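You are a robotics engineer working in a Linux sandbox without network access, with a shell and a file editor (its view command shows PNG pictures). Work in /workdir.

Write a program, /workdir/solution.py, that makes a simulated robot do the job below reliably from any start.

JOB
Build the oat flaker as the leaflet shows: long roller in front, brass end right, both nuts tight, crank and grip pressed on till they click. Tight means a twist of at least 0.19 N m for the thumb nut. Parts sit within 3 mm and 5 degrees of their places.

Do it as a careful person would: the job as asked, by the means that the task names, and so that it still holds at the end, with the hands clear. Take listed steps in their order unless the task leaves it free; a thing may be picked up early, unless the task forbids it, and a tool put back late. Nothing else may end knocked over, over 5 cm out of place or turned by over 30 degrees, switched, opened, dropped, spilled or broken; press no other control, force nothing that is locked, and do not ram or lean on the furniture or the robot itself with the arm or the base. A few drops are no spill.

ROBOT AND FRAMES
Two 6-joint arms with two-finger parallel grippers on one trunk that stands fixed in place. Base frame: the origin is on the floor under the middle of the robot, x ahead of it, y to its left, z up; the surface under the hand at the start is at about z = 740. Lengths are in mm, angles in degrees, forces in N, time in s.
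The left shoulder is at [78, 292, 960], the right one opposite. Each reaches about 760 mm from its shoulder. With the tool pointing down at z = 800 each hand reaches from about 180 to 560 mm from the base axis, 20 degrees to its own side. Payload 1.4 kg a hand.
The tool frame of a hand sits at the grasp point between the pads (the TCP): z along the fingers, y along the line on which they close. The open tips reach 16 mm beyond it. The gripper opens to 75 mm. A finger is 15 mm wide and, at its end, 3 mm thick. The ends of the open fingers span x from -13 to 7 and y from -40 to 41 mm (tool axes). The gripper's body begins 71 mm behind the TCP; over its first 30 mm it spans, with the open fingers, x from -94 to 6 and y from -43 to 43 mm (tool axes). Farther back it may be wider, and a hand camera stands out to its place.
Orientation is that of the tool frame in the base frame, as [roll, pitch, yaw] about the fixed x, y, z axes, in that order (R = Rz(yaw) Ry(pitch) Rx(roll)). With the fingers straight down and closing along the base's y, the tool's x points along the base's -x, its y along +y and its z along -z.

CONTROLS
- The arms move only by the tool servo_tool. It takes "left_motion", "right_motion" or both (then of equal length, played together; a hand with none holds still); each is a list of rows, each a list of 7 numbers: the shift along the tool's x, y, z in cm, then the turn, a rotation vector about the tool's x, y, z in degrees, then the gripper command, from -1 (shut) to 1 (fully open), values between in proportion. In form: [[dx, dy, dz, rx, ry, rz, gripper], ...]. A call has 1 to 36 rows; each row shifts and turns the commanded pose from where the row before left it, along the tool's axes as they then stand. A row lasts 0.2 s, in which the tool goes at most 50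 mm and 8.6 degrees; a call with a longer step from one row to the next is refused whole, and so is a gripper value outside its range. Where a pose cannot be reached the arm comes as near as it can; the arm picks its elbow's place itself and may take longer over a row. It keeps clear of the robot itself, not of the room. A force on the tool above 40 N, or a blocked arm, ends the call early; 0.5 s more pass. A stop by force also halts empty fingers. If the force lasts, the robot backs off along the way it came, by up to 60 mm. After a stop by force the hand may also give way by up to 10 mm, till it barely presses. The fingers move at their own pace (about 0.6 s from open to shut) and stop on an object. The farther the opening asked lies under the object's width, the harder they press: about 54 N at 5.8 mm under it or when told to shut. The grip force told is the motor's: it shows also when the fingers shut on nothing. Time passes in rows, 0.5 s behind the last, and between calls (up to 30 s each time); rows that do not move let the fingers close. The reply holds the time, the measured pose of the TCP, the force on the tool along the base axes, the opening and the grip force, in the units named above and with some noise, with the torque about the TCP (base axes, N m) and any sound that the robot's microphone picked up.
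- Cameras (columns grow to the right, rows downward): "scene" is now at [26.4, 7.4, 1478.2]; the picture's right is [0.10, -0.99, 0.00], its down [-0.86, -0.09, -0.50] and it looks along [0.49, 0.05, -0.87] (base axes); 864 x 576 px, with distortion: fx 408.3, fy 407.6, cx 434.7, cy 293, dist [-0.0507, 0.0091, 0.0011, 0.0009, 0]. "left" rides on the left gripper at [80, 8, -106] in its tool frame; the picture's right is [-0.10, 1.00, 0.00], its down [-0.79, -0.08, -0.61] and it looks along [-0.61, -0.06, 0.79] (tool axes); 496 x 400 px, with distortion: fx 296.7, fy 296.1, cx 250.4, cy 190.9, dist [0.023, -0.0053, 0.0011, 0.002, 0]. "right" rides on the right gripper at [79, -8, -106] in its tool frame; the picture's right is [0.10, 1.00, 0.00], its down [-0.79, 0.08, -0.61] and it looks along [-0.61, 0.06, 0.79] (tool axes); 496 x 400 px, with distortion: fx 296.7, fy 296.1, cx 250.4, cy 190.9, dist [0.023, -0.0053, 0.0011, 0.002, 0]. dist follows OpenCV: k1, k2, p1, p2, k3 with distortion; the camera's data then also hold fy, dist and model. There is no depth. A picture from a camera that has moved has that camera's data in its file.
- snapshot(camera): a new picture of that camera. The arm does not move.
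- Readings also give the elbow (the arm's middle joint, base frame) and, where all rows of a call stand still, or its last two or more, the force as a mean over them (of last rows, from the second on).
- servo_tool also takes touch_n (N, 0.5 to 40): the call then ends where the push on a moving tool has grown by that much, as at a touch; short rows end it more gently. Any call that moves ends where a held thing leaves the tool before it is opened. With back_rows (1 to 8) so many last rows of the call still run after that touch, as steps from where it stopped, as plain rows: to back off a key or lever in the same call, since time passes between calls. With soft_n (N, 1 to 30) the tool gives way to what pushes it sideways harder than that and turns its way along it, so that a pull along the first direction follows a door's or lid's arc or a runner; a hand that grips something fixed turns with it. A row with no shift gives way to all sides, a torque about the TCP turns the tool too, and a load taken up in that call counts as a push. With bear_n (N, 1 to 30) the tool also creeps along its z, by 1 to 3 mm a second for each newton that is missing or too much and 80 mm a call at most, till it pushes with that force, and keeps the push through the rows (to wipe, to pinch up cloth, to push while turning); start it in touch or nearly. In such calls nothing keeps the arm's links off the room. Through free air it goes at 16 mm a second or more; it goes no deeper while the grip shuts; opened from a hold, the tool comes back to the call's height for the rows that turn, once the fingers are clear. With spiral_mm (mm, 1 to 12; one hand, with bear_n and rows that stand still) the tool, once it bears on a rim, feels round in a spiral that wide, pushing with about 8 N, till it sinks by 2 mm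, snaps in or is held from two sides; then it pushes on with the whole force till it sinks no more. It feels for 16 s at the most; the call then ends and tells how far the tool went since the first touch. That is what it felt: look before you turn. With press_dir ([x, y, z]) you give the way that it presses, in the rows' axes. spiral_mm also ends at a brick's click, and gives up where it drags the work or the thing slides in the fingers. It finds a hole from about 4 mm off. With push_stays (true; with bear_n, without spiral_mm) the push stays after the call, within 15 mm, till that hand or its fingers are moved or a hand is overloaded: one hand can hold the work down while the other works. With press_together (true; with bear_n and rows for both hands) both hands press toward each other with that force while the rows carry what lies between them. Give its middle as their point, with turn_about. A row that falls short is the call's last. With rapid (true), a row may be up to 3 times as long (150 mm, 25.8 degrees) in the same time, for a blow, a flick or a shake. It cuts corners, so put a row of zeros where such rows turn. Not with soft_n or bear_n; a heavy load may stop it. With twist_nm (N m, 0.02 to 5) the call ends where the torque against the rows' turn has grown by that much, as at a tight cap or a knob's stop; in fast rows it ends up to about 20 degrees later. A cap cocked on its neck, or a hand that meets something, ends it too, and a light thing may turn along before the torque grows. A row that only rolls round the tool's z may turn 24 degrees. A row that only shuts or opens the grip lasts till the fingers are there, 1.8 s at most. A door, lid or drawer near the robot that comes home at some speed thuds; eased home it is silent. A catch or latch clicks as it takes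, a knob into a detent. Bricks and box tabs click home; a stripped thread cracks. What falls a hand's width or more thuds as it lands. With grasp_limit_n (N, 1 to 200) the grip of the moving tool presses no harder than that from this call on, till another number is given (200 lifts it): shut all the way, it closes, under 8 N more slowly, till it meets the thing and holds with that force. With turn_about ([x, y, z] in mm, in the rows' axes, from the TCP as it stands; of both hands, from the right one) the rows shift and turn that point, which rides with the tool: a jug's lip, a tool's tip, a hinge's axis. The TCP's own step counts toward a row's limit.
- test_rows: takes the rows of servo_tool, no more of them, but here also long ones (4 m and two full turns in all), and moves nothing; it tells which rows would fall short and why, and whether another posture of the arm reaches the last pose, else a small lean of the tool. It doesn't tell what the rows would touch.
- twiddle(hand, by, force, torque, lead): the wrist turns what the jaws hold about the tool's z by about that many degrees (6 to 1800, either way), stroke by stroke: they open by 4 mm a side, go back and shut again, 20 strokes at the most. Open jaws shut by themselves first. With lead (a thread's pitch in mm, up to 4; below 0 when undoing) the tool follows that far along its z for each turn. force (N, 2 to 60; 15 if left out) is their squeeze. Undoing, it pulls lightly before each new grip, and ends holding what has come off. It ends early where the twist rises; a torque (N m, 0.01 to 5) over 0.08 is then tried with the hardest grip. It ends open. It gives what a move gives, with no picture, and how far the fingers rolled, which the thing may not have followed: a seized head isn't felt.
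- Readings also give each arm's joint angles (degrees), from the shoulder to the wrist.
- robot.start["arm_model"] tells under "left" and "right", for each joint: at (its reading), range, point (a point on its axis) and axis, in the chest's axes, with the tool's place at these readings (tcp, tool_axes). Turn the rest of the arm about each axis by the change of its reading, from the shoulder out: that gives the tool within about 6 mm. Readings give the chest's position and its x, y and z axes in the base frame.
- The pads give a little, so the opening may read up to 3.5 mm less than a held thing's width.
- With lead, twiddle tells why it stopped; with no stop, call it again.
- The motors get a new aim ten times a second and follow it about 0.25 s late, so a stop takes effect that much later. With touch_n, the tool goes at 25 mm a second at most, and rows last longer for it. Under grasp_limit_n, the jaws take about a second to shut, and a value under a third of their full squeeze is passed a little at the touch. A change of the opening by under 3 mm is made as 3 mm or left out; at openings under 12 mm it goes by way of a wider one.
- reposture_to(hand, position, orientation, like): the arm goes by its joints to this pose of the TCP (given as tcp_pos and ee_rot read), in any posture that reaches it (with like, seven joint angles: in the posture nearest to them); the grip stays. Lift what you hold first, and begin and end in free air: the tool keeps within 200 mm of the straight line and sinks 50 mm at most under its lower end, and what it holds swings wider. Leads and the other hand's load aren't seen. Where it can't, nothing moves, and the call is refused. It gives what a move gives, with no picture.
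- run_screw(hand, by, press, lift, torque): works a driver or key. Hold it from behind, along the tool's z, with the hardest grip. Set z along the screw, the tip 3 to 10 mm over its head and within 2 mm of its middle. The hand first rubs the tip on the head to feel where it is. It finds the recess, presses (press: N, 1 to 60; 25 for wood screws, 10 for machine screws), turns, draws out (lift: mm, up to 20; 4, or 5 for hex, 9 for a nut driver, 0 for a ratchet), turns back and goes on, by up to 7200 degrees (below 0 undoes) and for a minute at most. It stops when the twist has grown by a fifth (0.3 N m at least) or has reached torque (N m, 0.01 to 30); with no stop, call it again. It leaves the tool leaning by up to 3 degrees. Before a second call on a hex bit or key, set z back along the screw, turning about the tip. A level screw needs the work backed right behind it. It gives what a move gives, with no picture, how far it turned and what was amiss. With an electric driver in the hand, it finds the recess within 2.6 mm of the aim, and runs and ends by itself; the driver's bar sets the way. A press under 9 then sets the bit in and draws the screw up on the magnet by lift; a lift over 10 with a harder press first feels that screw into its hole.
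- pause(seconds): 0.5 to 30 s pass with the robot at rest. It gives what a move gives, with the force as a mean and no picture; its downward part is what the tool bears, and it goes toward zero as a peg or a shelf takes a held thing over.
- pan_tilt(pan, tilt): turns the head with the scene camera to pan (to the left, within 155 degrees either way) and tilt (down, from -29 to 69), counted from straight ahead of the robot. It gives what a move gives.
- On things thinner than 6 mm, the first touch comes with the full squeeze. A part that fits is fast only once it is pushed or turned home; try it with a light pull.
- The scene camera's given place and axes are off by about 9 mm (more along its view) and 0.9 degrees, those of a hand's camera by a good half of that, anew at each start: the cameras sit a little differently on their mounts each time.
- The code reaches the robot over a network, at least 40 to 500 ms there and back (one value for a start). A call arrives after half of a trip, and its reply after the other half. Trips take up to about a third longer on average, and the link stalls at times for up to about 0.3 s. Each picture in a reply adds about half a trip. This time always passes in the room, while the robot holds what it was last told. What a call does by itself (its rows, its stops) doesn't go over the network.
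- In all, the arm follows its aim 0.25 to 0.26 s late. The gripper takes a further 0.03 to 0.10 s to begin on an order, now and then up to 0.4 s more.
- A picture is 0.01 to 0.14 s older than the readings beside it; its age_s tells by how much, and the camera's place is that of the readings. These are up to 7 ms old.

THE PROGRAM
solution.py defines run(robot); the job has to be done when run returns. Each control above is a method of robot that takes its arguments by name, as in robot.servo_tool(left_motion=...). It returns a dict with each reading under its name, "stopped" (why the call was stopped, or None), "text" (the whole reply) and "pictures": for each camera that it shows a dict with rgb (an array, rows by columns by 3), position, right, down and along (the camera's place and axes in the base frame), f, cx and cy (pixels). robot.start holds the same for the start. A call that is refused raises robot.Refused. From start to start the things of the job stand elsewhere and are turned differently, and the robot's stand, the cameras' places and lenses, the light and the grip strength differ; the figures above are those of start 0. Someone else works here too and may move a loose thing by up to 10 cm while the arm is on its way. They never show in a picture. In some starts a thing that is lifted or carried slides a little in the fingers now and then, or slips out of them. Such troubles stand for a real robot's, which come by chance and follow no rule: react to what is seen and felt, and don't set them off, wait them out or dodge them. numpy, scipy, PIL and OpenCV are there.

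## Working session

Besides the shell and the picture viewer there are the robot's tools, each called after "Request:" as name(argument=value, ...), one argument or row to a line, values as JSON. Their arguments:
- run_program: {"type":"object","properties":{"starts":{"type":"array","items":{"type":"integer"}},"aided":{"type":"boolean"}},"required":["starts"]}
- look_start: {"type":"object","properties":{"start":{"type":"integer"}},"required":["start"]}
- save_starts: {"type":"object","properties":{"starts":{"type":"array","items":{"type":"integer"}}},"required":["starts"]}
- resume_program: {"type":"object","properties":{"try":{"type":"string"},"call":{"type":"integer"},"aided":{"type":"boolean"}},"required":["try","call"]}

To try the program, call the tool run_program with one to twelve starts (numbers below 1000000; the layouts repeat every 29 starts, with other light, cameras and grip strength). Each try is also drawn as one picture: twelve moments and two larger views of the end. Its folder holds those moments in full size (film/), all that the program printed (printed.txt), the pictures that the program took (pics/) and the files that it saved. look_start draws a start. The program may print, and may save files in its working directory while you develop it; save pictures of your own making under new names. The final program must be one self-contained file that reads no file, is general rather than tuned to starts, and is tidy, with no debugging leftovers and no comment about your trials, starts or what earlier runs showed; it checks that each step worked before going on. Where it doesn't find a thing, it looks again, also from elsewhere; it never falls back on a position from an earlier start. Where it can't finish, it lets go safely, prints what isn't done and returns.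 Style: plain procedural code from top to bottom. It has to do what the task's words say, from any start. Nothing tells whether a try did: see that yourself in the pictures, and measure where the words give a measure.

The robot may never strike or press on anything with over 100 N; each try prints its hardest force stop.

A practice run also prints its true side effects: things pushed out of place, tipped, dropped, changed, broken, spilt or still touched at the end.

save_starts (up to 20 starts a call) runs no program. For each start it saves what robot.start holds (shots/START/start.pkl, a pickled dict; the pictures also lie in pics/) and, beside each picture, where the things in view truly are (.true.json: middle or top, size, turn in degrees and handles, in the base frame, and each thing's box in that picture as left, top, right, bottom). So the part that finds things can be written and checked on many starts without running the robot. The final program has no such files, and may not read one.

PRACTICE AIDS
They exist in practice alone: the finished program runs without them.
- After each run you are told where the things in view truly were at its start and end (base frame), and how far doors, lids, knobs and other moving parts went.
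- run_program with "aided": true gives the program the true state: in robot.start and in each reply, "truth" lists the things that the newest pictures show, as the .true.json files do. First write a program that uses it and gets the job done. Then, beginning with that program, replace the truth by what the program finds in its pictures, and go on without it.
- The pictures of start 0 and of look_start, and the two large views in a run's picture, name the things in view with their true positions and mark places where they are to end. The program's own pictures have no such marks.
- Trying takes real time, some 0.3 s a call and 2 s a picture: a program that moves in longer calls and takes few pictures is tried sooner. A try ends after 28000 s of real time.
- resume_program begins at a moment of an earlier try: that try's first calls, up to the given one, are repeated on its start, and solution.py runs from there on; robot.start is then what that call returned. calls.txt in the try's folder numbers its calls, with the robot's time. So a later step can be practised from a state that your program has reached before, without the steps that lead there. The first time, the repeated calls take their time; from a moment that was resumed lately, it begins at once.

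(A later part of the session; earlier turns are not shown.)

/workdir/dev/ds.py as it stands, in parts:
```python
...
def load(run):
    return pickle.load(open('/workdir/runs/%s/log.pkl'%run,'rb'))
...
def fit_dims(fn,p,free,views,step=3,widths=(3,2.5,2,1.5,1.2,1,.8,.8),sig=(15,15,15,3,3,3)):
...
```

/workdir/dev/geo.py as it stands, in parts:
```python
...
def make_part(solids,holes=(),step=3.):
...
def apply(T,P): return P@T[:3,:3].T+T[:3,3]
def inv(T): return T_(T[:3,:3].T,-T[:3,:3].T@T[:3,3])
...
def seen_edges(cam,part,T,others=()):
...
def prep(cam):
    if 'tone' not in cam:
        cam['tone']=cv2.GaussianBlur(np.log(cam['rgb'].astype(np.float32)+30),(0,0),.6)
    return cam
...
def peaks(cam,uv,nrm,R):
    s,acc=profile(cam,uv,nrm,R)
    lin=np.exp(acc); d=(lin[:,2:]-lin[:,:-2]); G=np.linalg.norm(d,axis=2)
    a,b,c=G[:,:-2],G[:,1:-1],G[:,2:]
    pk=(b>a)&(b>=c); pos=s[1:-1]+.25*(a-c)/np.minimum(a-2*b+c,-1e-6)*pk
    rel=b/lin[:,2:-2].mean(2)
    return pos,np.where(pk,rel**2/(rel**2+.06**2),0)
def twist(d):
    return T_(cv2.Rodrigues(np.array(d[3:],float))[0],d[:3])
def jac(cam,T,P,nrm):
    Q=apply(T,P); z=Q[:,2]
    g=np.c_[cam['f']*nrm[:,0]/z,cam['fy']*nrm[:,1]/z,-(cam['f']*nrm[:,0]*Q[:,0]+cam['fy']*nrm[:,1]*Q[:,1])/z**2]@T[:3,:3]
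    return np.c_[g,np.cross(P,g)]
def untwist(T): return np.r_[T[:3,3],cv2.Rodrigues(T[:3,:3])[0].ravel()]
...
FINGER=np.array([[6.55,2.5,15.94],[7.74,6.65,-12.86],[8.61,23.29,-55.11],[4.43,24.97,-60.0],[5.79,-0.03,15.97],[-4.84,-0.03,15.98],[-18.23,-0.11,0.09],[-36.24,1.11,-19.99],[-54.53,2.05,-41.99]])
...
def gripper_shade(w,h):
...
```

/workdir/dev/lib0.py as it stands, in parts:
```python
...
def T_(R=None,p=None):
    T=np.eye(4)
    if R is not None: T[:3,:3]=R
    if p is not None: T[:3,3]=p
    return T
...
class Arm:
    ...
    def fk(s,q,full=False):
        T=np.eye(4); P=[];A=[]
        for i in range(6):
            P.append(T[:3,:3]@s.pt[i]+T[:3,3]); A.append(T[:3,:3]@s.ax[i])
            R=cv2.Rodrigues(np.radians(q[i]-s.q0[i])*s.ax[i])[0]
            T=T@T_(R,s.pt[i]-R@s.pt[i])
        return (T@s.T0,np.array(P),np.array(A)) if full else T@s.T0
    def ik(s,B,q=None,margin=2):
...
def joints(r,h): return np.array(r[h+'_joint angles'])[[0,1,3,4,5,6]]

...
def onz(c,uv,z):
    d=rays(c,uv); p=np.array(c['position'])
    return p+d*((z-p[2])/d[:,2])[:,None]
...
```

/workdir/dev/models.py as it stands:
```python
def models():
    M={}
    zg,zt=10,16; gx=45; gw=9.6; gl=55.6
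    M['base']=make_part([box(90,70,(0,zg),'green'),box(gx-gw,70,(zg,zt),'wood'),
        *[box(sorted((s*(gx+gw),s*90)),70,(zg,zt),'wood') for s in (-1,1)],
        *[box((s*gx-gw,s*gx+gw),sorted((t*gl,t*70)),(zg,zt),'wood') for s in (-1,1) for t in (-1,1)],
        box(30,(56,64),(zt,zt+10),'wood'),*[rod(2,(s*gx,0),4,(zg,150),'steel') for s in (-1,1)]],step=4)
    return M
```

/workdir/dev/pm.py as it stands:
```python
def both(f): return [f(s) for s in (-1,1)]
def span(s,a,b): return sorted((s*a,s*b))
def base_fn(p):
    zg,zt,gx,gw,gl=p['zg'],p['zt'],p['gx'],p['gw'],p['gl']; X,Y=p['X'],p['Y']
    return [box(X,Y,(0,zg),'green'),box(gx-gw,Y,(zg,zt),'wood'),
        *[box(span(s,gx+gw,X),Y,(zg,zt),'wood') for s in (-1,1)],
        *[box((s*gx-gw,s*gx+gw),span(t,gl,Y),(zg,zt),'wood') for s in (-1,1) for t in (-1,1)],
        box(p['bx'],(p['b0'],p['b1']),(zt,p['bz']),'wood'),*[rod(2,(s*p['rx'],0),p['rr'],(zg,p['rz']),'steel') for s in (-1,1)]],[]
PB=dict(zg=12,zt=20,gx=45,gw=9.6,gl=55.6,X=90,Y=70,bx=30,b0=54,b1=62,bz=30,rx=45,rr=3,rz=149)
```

```bash
cd /workdir/dev; cat > kin.py <<'E'
exec(open('ds.py').read())
from scipy.optimize import least_squares
out=pickle.load(open('/tmp/bfit2.pkl','rb'))
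def torque(a,q):
    T,P,A=a.fk(q,True)
    cm=[(1,(P[1]+P[2])/2,1.2),(2,(P[2]+P[3])/2,.9),(3,(P[3]+P[4])/2,.4),(4,P[5],.4),(5,apply(T,np.array([-35,0,-85.])),.7)]
    return np.array([sum(np.cross(c-P[j],[0,0,-9.81*m/1000])@A[j] for k,c,m in cm if k>=j) for j in range(6)])
for name,sg in dict(joint=[1,0,0,0],tool=[0,1,0,0],jt=[1,1,0,0],jsag=[1,0,0,1],jtb=[1,1,1,0],all=[1,1,1,1]).items():
  print(name); tot=[]
  for k in range(0,84,28):
    O=[o for o in out[k:k+28] if o['q']>.66]
    for o in O:
        o['a']=Arm(o['am'],np.array([0,0,960.])); o['qq']=o['a'].ik(o['read'],joints(o['r'],o['h']),0)[0]; o['tau']=torque(o['a'],o['qq'])
        o['C']=np.linalg.cholesky(np.linalg.inv(np.linalg.inv(o['H'])*4+np.diag(np.r_[[.3]*3,[.001]*3]**2))).T; o['f0']=inv(o['a'].fk(o['qq']))@o['read']
    S=np.r_[[3*sg[0]]*6,np.r_[[5]*3,[.05]*3]*sg[1],np.r_[[3]*3,[.02]*3]*sg[2],[.5*sg[3]]*6]
    def res(x,raw=False):
        R=[]
        for o in O:
            y=x[6:].reshape(2,-1)[int(o['h']=='right')]*S; sh=T_(p=o['a'].pt[0])
            Tt=sh@twist(y[12:18])@inv(sh)@o['a'].fk(o['qq']+y[:6]+y[18:]*o['tau'])@o['f0']@twist(y[6:12])
            e=untwist(inv(o['T'])@o['mt']@inv(Tt)@o['B']@T_(p=[0,0,-1.3])@twist(x[:6]*[.3,.3,.3,.001,.001,.005]))
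            R.append(e if raw else o['C']@e)
        return np.array(R) if raw else np.r_[np.concatenate(R),x]
    x=least_squares(res,np.zeros(54),loss='soft_l1',max_nfev=15).x
    r=res(x,True)*np.r_[1,1,1,[57.3]*3]; print('  med abs',np.median(np.abs(r),0),'chi',np.median(np.abs(res(x)[:-54])).round(2))
    if name in('jsag','all','jt'):
        for y in x[6:].reshape(2,-1)*S: print('     q',y[:6],'tool',y[6:12]*np.r_[1,1,1,[57.3]*3],'base',y[12:18]*np.r_[1,1,1,[57.3]*3] if sg[2] else '','sag',y[18:] if sg[3] else '')
print(O[0]['tau'],O[3]['tau'])
E
time python3 kin.py
```

```text
joint
  med abs [1.52 1.73 2.46 0.14 0.36 0.12] chi 1.28
  med abs [1.27 1.95 1.46 0.22 0.23 0.14] chi 1.17
  med abs [1.43 1.54 1.55 0.35 0.37 0.14] chi 1.24
tool
  med abs [2.36 1.84 1.78 0.42 0.46 0.09] chi 2.44
  med abs [2.03 1.03 0.97 0.32 0.49 0.18] chi 1.67
  med abs [1.45 1.23 1.13 0.27 0.35 0.11] chi 1.61
jt
  med abs [1.55 0.94 1.11 0.13 0.26 0.12] chi 0.91
     q [ 0.37 -0.88 -0.01 -0.06  1.09 -0.4 ] tool [ 3.61 -0.7  -3.9  -0.22 -0.24  0.54] base  sag 
     q [ 0.8  -0.32  0.22 -0.44  2.6  -0.58] tool [ 2.68  2.53 -5.69  0.18 -0.15 -1.17] base  sag 
  med abs [0.77 0.84 0.63 0.26 0.18 0.14] chi 0.86
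     q [-0.84 -0.29  0.39  0.87 -0.37 -0.2 ] tool [ 1.42 -1.19 -6.42 -0.28 -0.07  0.47] base  sag 
     q [ 0.52  0.29 -0.19 -0.92 -0.16 -1.08] tool [ 4.12  1.68 -9.61  0.18 -0.16 -1.49] base  sag 
  med abs [1.24 0.61 1.08 0.21 0.23 0.11] chi 0.88
     q [ 0.34 -0.53  0.68 -1.29  0.1  -1.01] tool [ 2.9  -0.36 -9.9  -0.16 -0.52  1.03] base  sag 
     q [-0.24 -0.02  0.88 -0.75 -0.16  0.98] tool [  2.31   1.13 -11.8    0.08  -0.19   0.57] base  sag 
jsag
  med abs [1.18 0.79 1.04 0.27 0.38 0.13] chi 1.3
     q [ 0.55 -2.23  1.05 -0.03  1.06 -0.61] tool [ 0. -0. -0.  0.  0. -0.] base  sag [-0.    0.09 -0.18  1.04  1.77  0.02]
     q [ 0.8  -1.7  -0.96 -0.03  2.23 -1.83] tool [ 0.  0.  0. -0. -0. -0.] base  sag [-0.    0.05  0.28  0.37  1.99  0.04]
  med abs [1.13 1.37 1.51 0.17 0.21 0.15] chi 1.12
     q [-0.27  0.   -1.68  2.1  -0.17 -0.76] tool [-0.  0. -0.  0.  0.  0.] base  sag [ 0.   -0.03  0.11  0.48  0.3  -0.  ]
     q [ 0.32 -3.44  1.14 -1.55 -0.05 -2.11] tool [ 0.  0.  0.  0. -0.  0.] base  sag [-0.    0.14  0.24  0.14  0.78  0.01]
  med abs [1.   0.7  1.53 0.19 0.39 0.15] chi 1.09
     q [ 0.65 -2.92  1.2  -0.77  0.32 -2.05] tool [-0. -0. -0. -0. -0. -0.] base  sag [-0.    0.07  0.02  0.35  2.5  -0.02]
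     q [-0.1  -3.38  0.09 -0.26 -0.14  2.07] tool [ 0. -0. -0. -0. -0.  0.] base  sag [-0.    0.15  0.28  0.79  2.39  0.02]
jtb
  med abs [2.59 2.19 4.03 0.56 0.21 0.1 ] chi 1.69
  med abs [0.8  0.5  0.63 0.15 0.15 0.08] chi 0.69
  med abs [0.99 0.64 1.   0.21 0.15 0.09] chi 0.78
all
  med abs [0.93 0.68 0.67 0.1  0.14 0.1 ] chi 0.66
     q [ 0.28 -0.15  0.1  -0.95  0.85 -0.43] tool [ 3.15 -0.18 -9.26  0.04 -0.29  0.43] base [-2.53  1.15  0.52  0.44 -0.3  -0.04] sag [-0.    0.02  0.01  0.08  0.19  0.  ]
     q [ 0.75 -0.15 -0.39 -0.64  2.35 -0.6 ] tool [ 2.53  0.92 -6.68 -0.3  -0.07 -0.77] base [ 0.09 -0.52  1.54 -0.67 -0.66  0.11] sag [ 0.    0.01  0.12  0.15  0.03 -0.  ]
  med abs [0.76 0.42 0.75 0.19 0.14 0.08] chi 0.65
     q [-0.12  1.15  1.18  0.39 -0.45 -0.25] tool [ 2.04 -0.01 -5.79 -0.03 -0.13  0.23] base [ 1.18  1.78  3.86  0.26 -0.4   0.01] sag [-0.   -0.07 -0.19  0.32 -0.14  0.02]
     q [ 0.35 -1.91  2.32 -2.25 -0.24 -0.94] tool [ 2.61  0.09 -9.68 -0.21 -0.14 -0.88] base [-2.   -2.58  2.51 -0.93 -0.11  0.05] sag [ 0.    0.1  -0.15  0.23 -0.37  0.01]
  med abs [0.98 0.51 0.7  0.21 0.14 0.1 ] chi 0.74
     q [ 0.27 -1.59  1.04 -1.85  0.1  -0.94] tool [ 0.49 -0.46 -8.68 -0.03 -0.02  0.99] base [-4.65  0.76 -0.07  0.46 -0.15 -0.04] sag [-0.    0.07  0.03 -0.07  0.32 -0.  ]
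     q [-0.11 -1.47  0.2  -0.44 -0.18  0.92] tool [ 3.02  0.18 -8.23 -0.2  -0.29  0.78] base [-0.69 -0.68  1.42 -0.66  0.29 -0.02] sag [0.   0.05 0.12 0.19 0.28 0.01]
[ 0.    8.96  5.2   0.38  0.26 -0.02] [ 0.    7.77  5.15  0.39 -0.11  0.01]
real	0m51.185s
user	1m13.179s
sys	0m0.197s
```

```bash
cd /workdir/dev; cat >> pm.py <<'E'
PB.update(zg=13.3,zt=20.2,gx=46.05,gw=9.6,gl=56.5,b0=52.3,b1=62,bz=31.7,rx=46.05,rr=2.9,rz=151.5)
E
cat > lens.py <<'E'
exec(open('ds.py').read()); exec(open('pm.py').read())
out=pickle.load(open('/tmp/bfit2.pkl','rb'))
cs=[l['pic'] for run in ('006_start11','006_start24','006_start1') for l in load(run)[0] if l['tag']=='base']
part=make_part(*base_fn(PB),step=4)
keys=['f','cx','cy','k1']; al=[]
for k in range(0,84,14):
    Hs=np.zeros((4,4)); gs=np.zeros(4)
    for c,o in zip(cs[k:k+14],out[k:k+14]):
        prep(c); T=o['T']; idx,uv,nrm,L=seen_edges(c,part,T,[(gripper_shade(75,o['h']),o['mt'])])
        pos,st=peaks(c,uv,nrm,3); sc=st*np.exp(-.5*(pos/.8)**2); j=sc.argmax(1); i=np.arange(len(j)); r=pos[i,j]; wt=sc[i,j]*np.minimum(L/6,1)/.25
        J=jac(c,T,part['edge'][idx,:3],nrm); d=uv-[c['cx'],c['cy']]; dn=(d*nrm).sum(1)
        K=np.c_[dn/c['f'],nrm,dn*(d*d).sum(1)/c['f']**2]
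        A=np.linalg.inv(J.T@(J*wt[:,None])); B=J.T@(K*wt[:,None])
        Hs+=K.T@(K*wt[:,None])-B.T@A@B; gs+=K.T@(wt*r)-B.T@A@J.T@(wt*r)
    print(o['run'],o['h'],np.linalg.solve(Hs,gs),np.sqrt(np.diag(np.linalg.inv(Hs)))); al.append((Hs,gs))
print(np.linalg.solve(sum(a[0] for a in al),sum(a[1] for a in al)).round(3))
E
python3 lens.py
```

```text
006_start11 left [-1.99 -0.65  0.43 -0.  ] [0.68 0.3  0.64 0.  ]
006_start11 right [-1.27 -1.49 -0.17  0.  ] [0.71 0.38 0.81 0.  ]
006_start24 left [-1.34 -1.38  2.42 -0.01] [0.59 0.26 0.54 0.  ]
006_start24 right [-0.64 -0.85  0.24  0.  ] [0.67 0.37 0.79 0.  ]
006_start1 left [-2.25 -0.9   0.98 -0.01] [0.68 0.27 0.62 0.  ]
006_start1 right [-0.84 -0.47  0.63  0.  ] [0.75 0.36 0.76 0.  ]
[-1.36 -0.8   0.87 -0.  ]
```

```bash
cd /workdir/dev
cat > t.py <<'E'
exec(open('ds.py').read())
import json
for s in range(29):
    th={}
    for c in ['scene','left','right']:
        for x in json.load(open('../shots/%d/pics/000_%s.true.json'%(s,c)))['things']: th[(x['name'],tuple(x['centre']))]=x
    o=[]
    for x in th.values():
        p=x['centre']; d=[np.hypot(p[0]-60,p[1]-y) for y in (300,-300)]; i=int(d[1]<d[0]); az=np.degrees(np.arctan2(p[1]-(300,-300)[i],p[0]-60))
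        if d[i]>520: o.append('%s:%s%d/%d'%(x['name'].split()[-1][:4],'LR'[i],d[i],(x['yaw']-az+90)%180-90))
    print(s,len(th),' '.join(o))
c=pickle.load(open('../shots/0/start.pkl','rb'))['pictures']['scene']
for z in (820,850,880): print(z,onz(c,[[155,395],[111,568],[700,447]],z).round(0).tolist())
c=pickle.load(open('../shots/18/start.pkl','rb'))['pictures']['scene']
for z in (0,820,850,880): print(z,onz(c,[[822-720+60,751-400+60],[1300-720+60,716-400+60]],z).round(0).tolist())
E
python3 t.py
```

```text
0 16 keep:L608/6 deck:R537/64
1 16 keep:L663/-53 keep:L543/24 deck:R549/80
2 16 base:L570/-72 keep:L557/-87 chee:L541/-79 deck:R536/85
3 16 base:L579/29 chee:L572/-67 chee:L569/-77 keep:L560/-74 hopp:R581/56
4 16 base:L553/-57 chee:L533/-84 keep:L620/37 bear:R626/0 keep:L630/36 deck:R546/74 hopp:R590/87
5 16 keep:L615/19 deck:R547/60
6 16 chee:L559/87 bear:L624/81 chee:L542/-85 deck:R626/62 hopp:R648/-57
7 16 base:L542/-34 chee:L534/-78 keep:L594/0 keep:L571/-28 deck:R558/86 hopp:R730/42
8 16 base:L528/-61 keep:L619/-12 deck:R531/76 hopp:R542/-14
9 16 base:L527/-61 keep:L671/59 keep:L582/-11 bear:L604/79 deck:R562/66 hopp:R621/-19
10 16 keep:L625/-34 bear:L568/41 chee:L536/72 keep:L732/-16 deck:R606/61 hopp:R570/-7
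11 16 keep:L555/-37 chee:L530/-82 bear:L540/-59 hopp:R557/88
12 16 chee:L549/-87 keep:L523/48 chee:L547/87 keep:L640/-1 deck:R557/69
13 16 base:R581/69 chee:L566/-88 keep:L521/-77 chee:L607/-69 keep:L712/-81 deck:R584/3 hopp:R638/36
14 16 keep:L521/16 deck:R531/64 hopp:R641/-4
15 16 base:L524/-69 keep:L578/88 bear:L626/88 chee:L608/82 keep:L646/71 deck:R643/63 hopp:R576/-6
16 16 base:L577/-64 keep:L606/15 chee:L526/-81 deck:R551/-7
17 16 base:L583/30 chee:L633/-82 keep:L701/88 keep:L708/-40 deck:R597/69
18 16 base:L523/-67 chee:L522/-83 chee:L589/-85 keep:L723/-11 deck:R646/60 hopp:R680/-45
19 16 keep:L665/-63 chee:L534/88 keep:L655/-45 bear:L612/-82 deck:R606/65 hopp:R585/24
20 16 base:L530/-63 keep:L545/-9 keep:L588/48 deck:R536/69 hopp:R554/-10
21 16 chee:L524/79 hopp:R569/40
22 16 base:L539/-68 chee:L565/73 keep:L532/77 chee:L521/86 keep:L532/-89 deck:R576/-10 hopp:R714/-23
23 16 base:L567/-66 keep:L600/62 deck:R544/71 hopp:R721/-75
24 16 keep:L617/75
25 16 base:L538/-53 chee:L567/-82 keep:L591/-61 deck:R571/78 hopp:R547/52
26 16 base:L554/-55 keep:L556/-18 bear:L546/-76 deck:R537/76 hopp:R553/-33
27 16 keep:L572/68 bear:L564/-57 hopp:R547/79
28 16 chee:L539/77 bear:L586/45 chee:L559/76 keep:L736/54 deck:R530/-3 hopp:R653/-45
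820 [[159.0, 489.0, 820.0], [-82.0, 449.0, 820.0], [167.0, -394.0, 820.0]]
850 [[153.0, 467.0, 850.0], [-77.0, 429.0, 850.0], [161.0, -375.0, 850.0]]
880 [[147.0, 445.0, 880.0], [-72.0, 409.0, 880.0], [154.0, -357.0, 880.0]]
0 [[374.0, 1042.0, 0.0], [376.0, -864.0, 0.0]]
820 [[180.0, 460.0, 820.0], [181.0, -387.0, 820.0]]
850 [[173.0, 439.0, 850.0], [174.0, -370.0, 850.0]]
880 [[166.0, 418.0, 880.0], [167.0, -352.0, 880.0]]
```

```bash
cd /workdir && ls -la . dev runs && cat dev/lib0.py
```

```text
.:
total 44
drwxr-xr-x  7 agent agent 4096 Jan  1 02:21 .
drwxr-xr-x 22 root  root  4096 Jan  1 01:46 ..
drwxr-xr-x  2 agent agent 4096 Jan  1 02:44 dev
drwxr-xr-x  2 agent agent 4096 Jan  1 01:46 pics
drwxr-xr-x  9 agent agent 4096 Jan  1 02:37 runs
drwxr-xr-x 34 agent agent 4096 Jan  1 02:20 shots
-rw-r--r--  1 agent agent 5381 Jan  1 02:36 solution.py
drwxr-xr-x  3 agent agent 4096 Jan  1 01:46 start0
-rw-r--r--  1 agent agent  493 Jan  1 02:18 tr.py

dev:
total 88
drwxr-xr-x 2 agent agent  4096 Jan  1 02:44 .
drwxr-xr-x 7 agent agent  4096 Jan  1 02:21 ..
-rw-r--r-- 1 agent agent  1089 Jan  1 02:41 basefit.py
-rw-r--r-- 1 agent agent   745 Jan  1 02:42 basefit2.py
-rw-r--r-- 1 agent agent   700 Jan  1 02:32 crop.py
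-rw-r--r-- 1 agent agent  3856 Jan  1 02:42 ds.py
-rw-r--r-- 1 agent agent  2865 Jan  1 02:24 e1.py
-rw-r--r-- 1 agent agent  2285 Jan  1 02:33 e2.py
-rw-r--r-- 1 agent agent  2366 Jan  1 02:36 e3.py
-rw-r--r-- 1 agent agent  1156 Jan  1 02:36 ehead.py
-rw-r--r-- 1 agent agent  1502 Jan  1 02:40 fing.py
-rw-r--r-- 1 agent agent  3565 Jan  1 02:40 fing2.py
-rw-r--r-- 1 agent agent 11167 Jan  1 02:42 geo.py
-rw-r--r-- 1 agent agent  1918 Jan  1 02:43 kin.py
-rw-r--r-- 1 agent agent  1097 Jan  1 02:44 lens.py
-rw-r--r-- 1 agent agent  3015 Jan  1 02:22 lib0.py
-rw-r--r-- 1 agent agent   440 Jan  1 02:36 models.py
-rw-r--r-- 1 agent agent   678 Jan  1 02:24 mont.py
-rw-r--r-- 1 agent agent   729 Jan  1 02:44 pm.py
-rw-r--r-- 1 agent agent   900 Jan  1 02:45 t.py

runs:
total 36
drwxr-xr-x 9 agent agent 4096 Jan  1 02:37 .
drwxr-xr-x 7 agent agent 4096 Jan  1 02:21 ..
drwxr-xr-x 4 agent agent 4096 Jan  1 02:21 003_start18
drwxr-xr-x 4 agent agent 4096 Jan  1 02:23 004_start10
drwxr-xr-x 4 agent agent 4096 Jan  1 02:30 005_start10
drwxr-xr-x 4 agent agent 4096 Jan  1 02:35 006_start1
drwxr-xr-x 4 agent agent 4096 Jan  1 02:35 006_start11
drwxr-xr-x 4 agent agent 4096 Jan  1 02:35 006_start24
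drwxr-xr-x 4 agent agent 4096 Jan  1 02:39 007_start18
import numpy as np, cv2, pickle, time
from scipy.spatial.transform import Rotation as Rot

def T_(R=None,p=None):
    T=np.eye(4)
    if R is not None: T[:3,:3]=R
    if p is not None: T[:3,3]=p
    return T
def rv(v): return Rot.from_rotvec(np.radians(v)).as_matrix()
def Rz(a): return rv([0,0,a])
def Ry(a): return rv([0,a,0])
def Rx(a): return rv([a,0,0])
DOWN=np.diag([-1.,1,-1])
def pose(r,h): return T_(Rot.from_euler('xyz',r[h+'_ee_rot'],degrees=True).as_matrix(),r[h+'_tcp_pos'])
def rows_to(A,B,g,mm=45,deg=8):
    w=Rot.from_matrix(A[:3,:3].T@B[:3,:3]).as_rotvec(degrees=True)
    d=B[:3,3]-A[:3,3]
    n=max(1,int(np.ceil(max(np.linalg.norm(d)/mm,np.linalg.norm(w)/deg))))
    R=A[:3,:3].copy(); rows=[]
    for i in range(n):
        rows.append([*(R.T@d/n/10),*(w/n),g]); R=R@rv(w/n)
    return [[float(x) for x in r] for r in rows]
def err(A,B):
    return np.round(A[:3,3]-B[:3,3],1),np.round(Rot.from_matrix(A[:3,:3]@B[:3,:3].T).as_rotvec(degrees=True),2)

class Arm:
    def __init__(s,model,chest):
        idx=[0,1,3,4,5,6]
        s.q0=np.array(model['at'])[idx]; s.lim=np.array(model['range'])[idx]
        s.pt=np.array(model['point'])[idx]+chest; s.ax=np.array(model['axis'])[idx]
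        s.ax/=np.linalg.norm(s.ax,axis=1)[:,None]
        R=np.array(model['tool_axes']).T
        u,_,v=np.linalg.svd(R)
        s.T0=T_(u@v,np.array(model['tcp'])+chest)
    def fk(s,q,full=False):
        T=np.eye(4); P=[];A=[]
        for i in range(6):
            P.append(T[:3,:3]@s.pt[i]+T[:3,3]); A.append(T[:3,:3]@s.ax[i])
            R=cv2.Rodrigues(np.radians(q[i]-s.q0[i])*s.ax[i])[0]
            T=T@T_(R,s.pt[i]-R@s.pt[i])
        return (T@s.T0,np.array(P),np.array(A)) if full else T@s.T0
    def ik(s,B,q=None,margin=2):
        q=np.array([0,30,70,60,90,0.]) if q is None else np.array(q,float)
        for it in range(60):
            T,P,A=s.fk(q,True)
            e=np.r_[B[:3,3]-T[:3,3],200*cv2.Rodrigues(B[:3,:3]@T[:3,:3].T)[0].ravel()]
            if np.linalg.norm(e)<.05: break
            J=np.vstack([np.cross(A,T[:3,3]-P).T,200*A.T])
            d=np.degrees(np.linalg.solve(J.T@J+100*np.eye(6),J.T@e))
            d*=min(1,20/np.abs(d).max())
            q=np.clip(q+d,s.lim[:,0]+margin,s.lim[:,1]-margin)
        return q,np.linalg.norm(e)
def joints(r,h): return np.array(r[h+'_joint angles'])[[0,1,3,4,5,6]]

def camK(c): return np.array([[c['f'],0,c['cx']],[0,c['fy'],c['cy']],[0,0,1.]])
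def camT(c):
    u,_,v=np.linalg.svd(np.array([c['right'],c['down'],c['along']]).T)
    return T_(u@v,c['position'])
def rays(c,uv):
    n=cv2.undistortPoints(np.array(uv,float).reshape(-1,1,2),camK(c),np.array(c['dist'],float)).reshape(-1,2)
    return np.c_[n,np.ones(len(n))]@camT(c)[:3,:3].T
def onz(c,uv,z):
    d=rays(c,uv); p=np.array(c['position'])
    return p+d*((z-p[2])/d[:,2])[:,None]
def proj(c,P):
    T=camT(c); Q=(np.array(P,float).reshape(-1,3)-T[:3,3])@T[:3,:3]
    return cv2.projectPoints(Q,np.zeros(3),np.zeros(3),camK(c),np.array(c['dist'],float))[0].reshape(-1,2)
```

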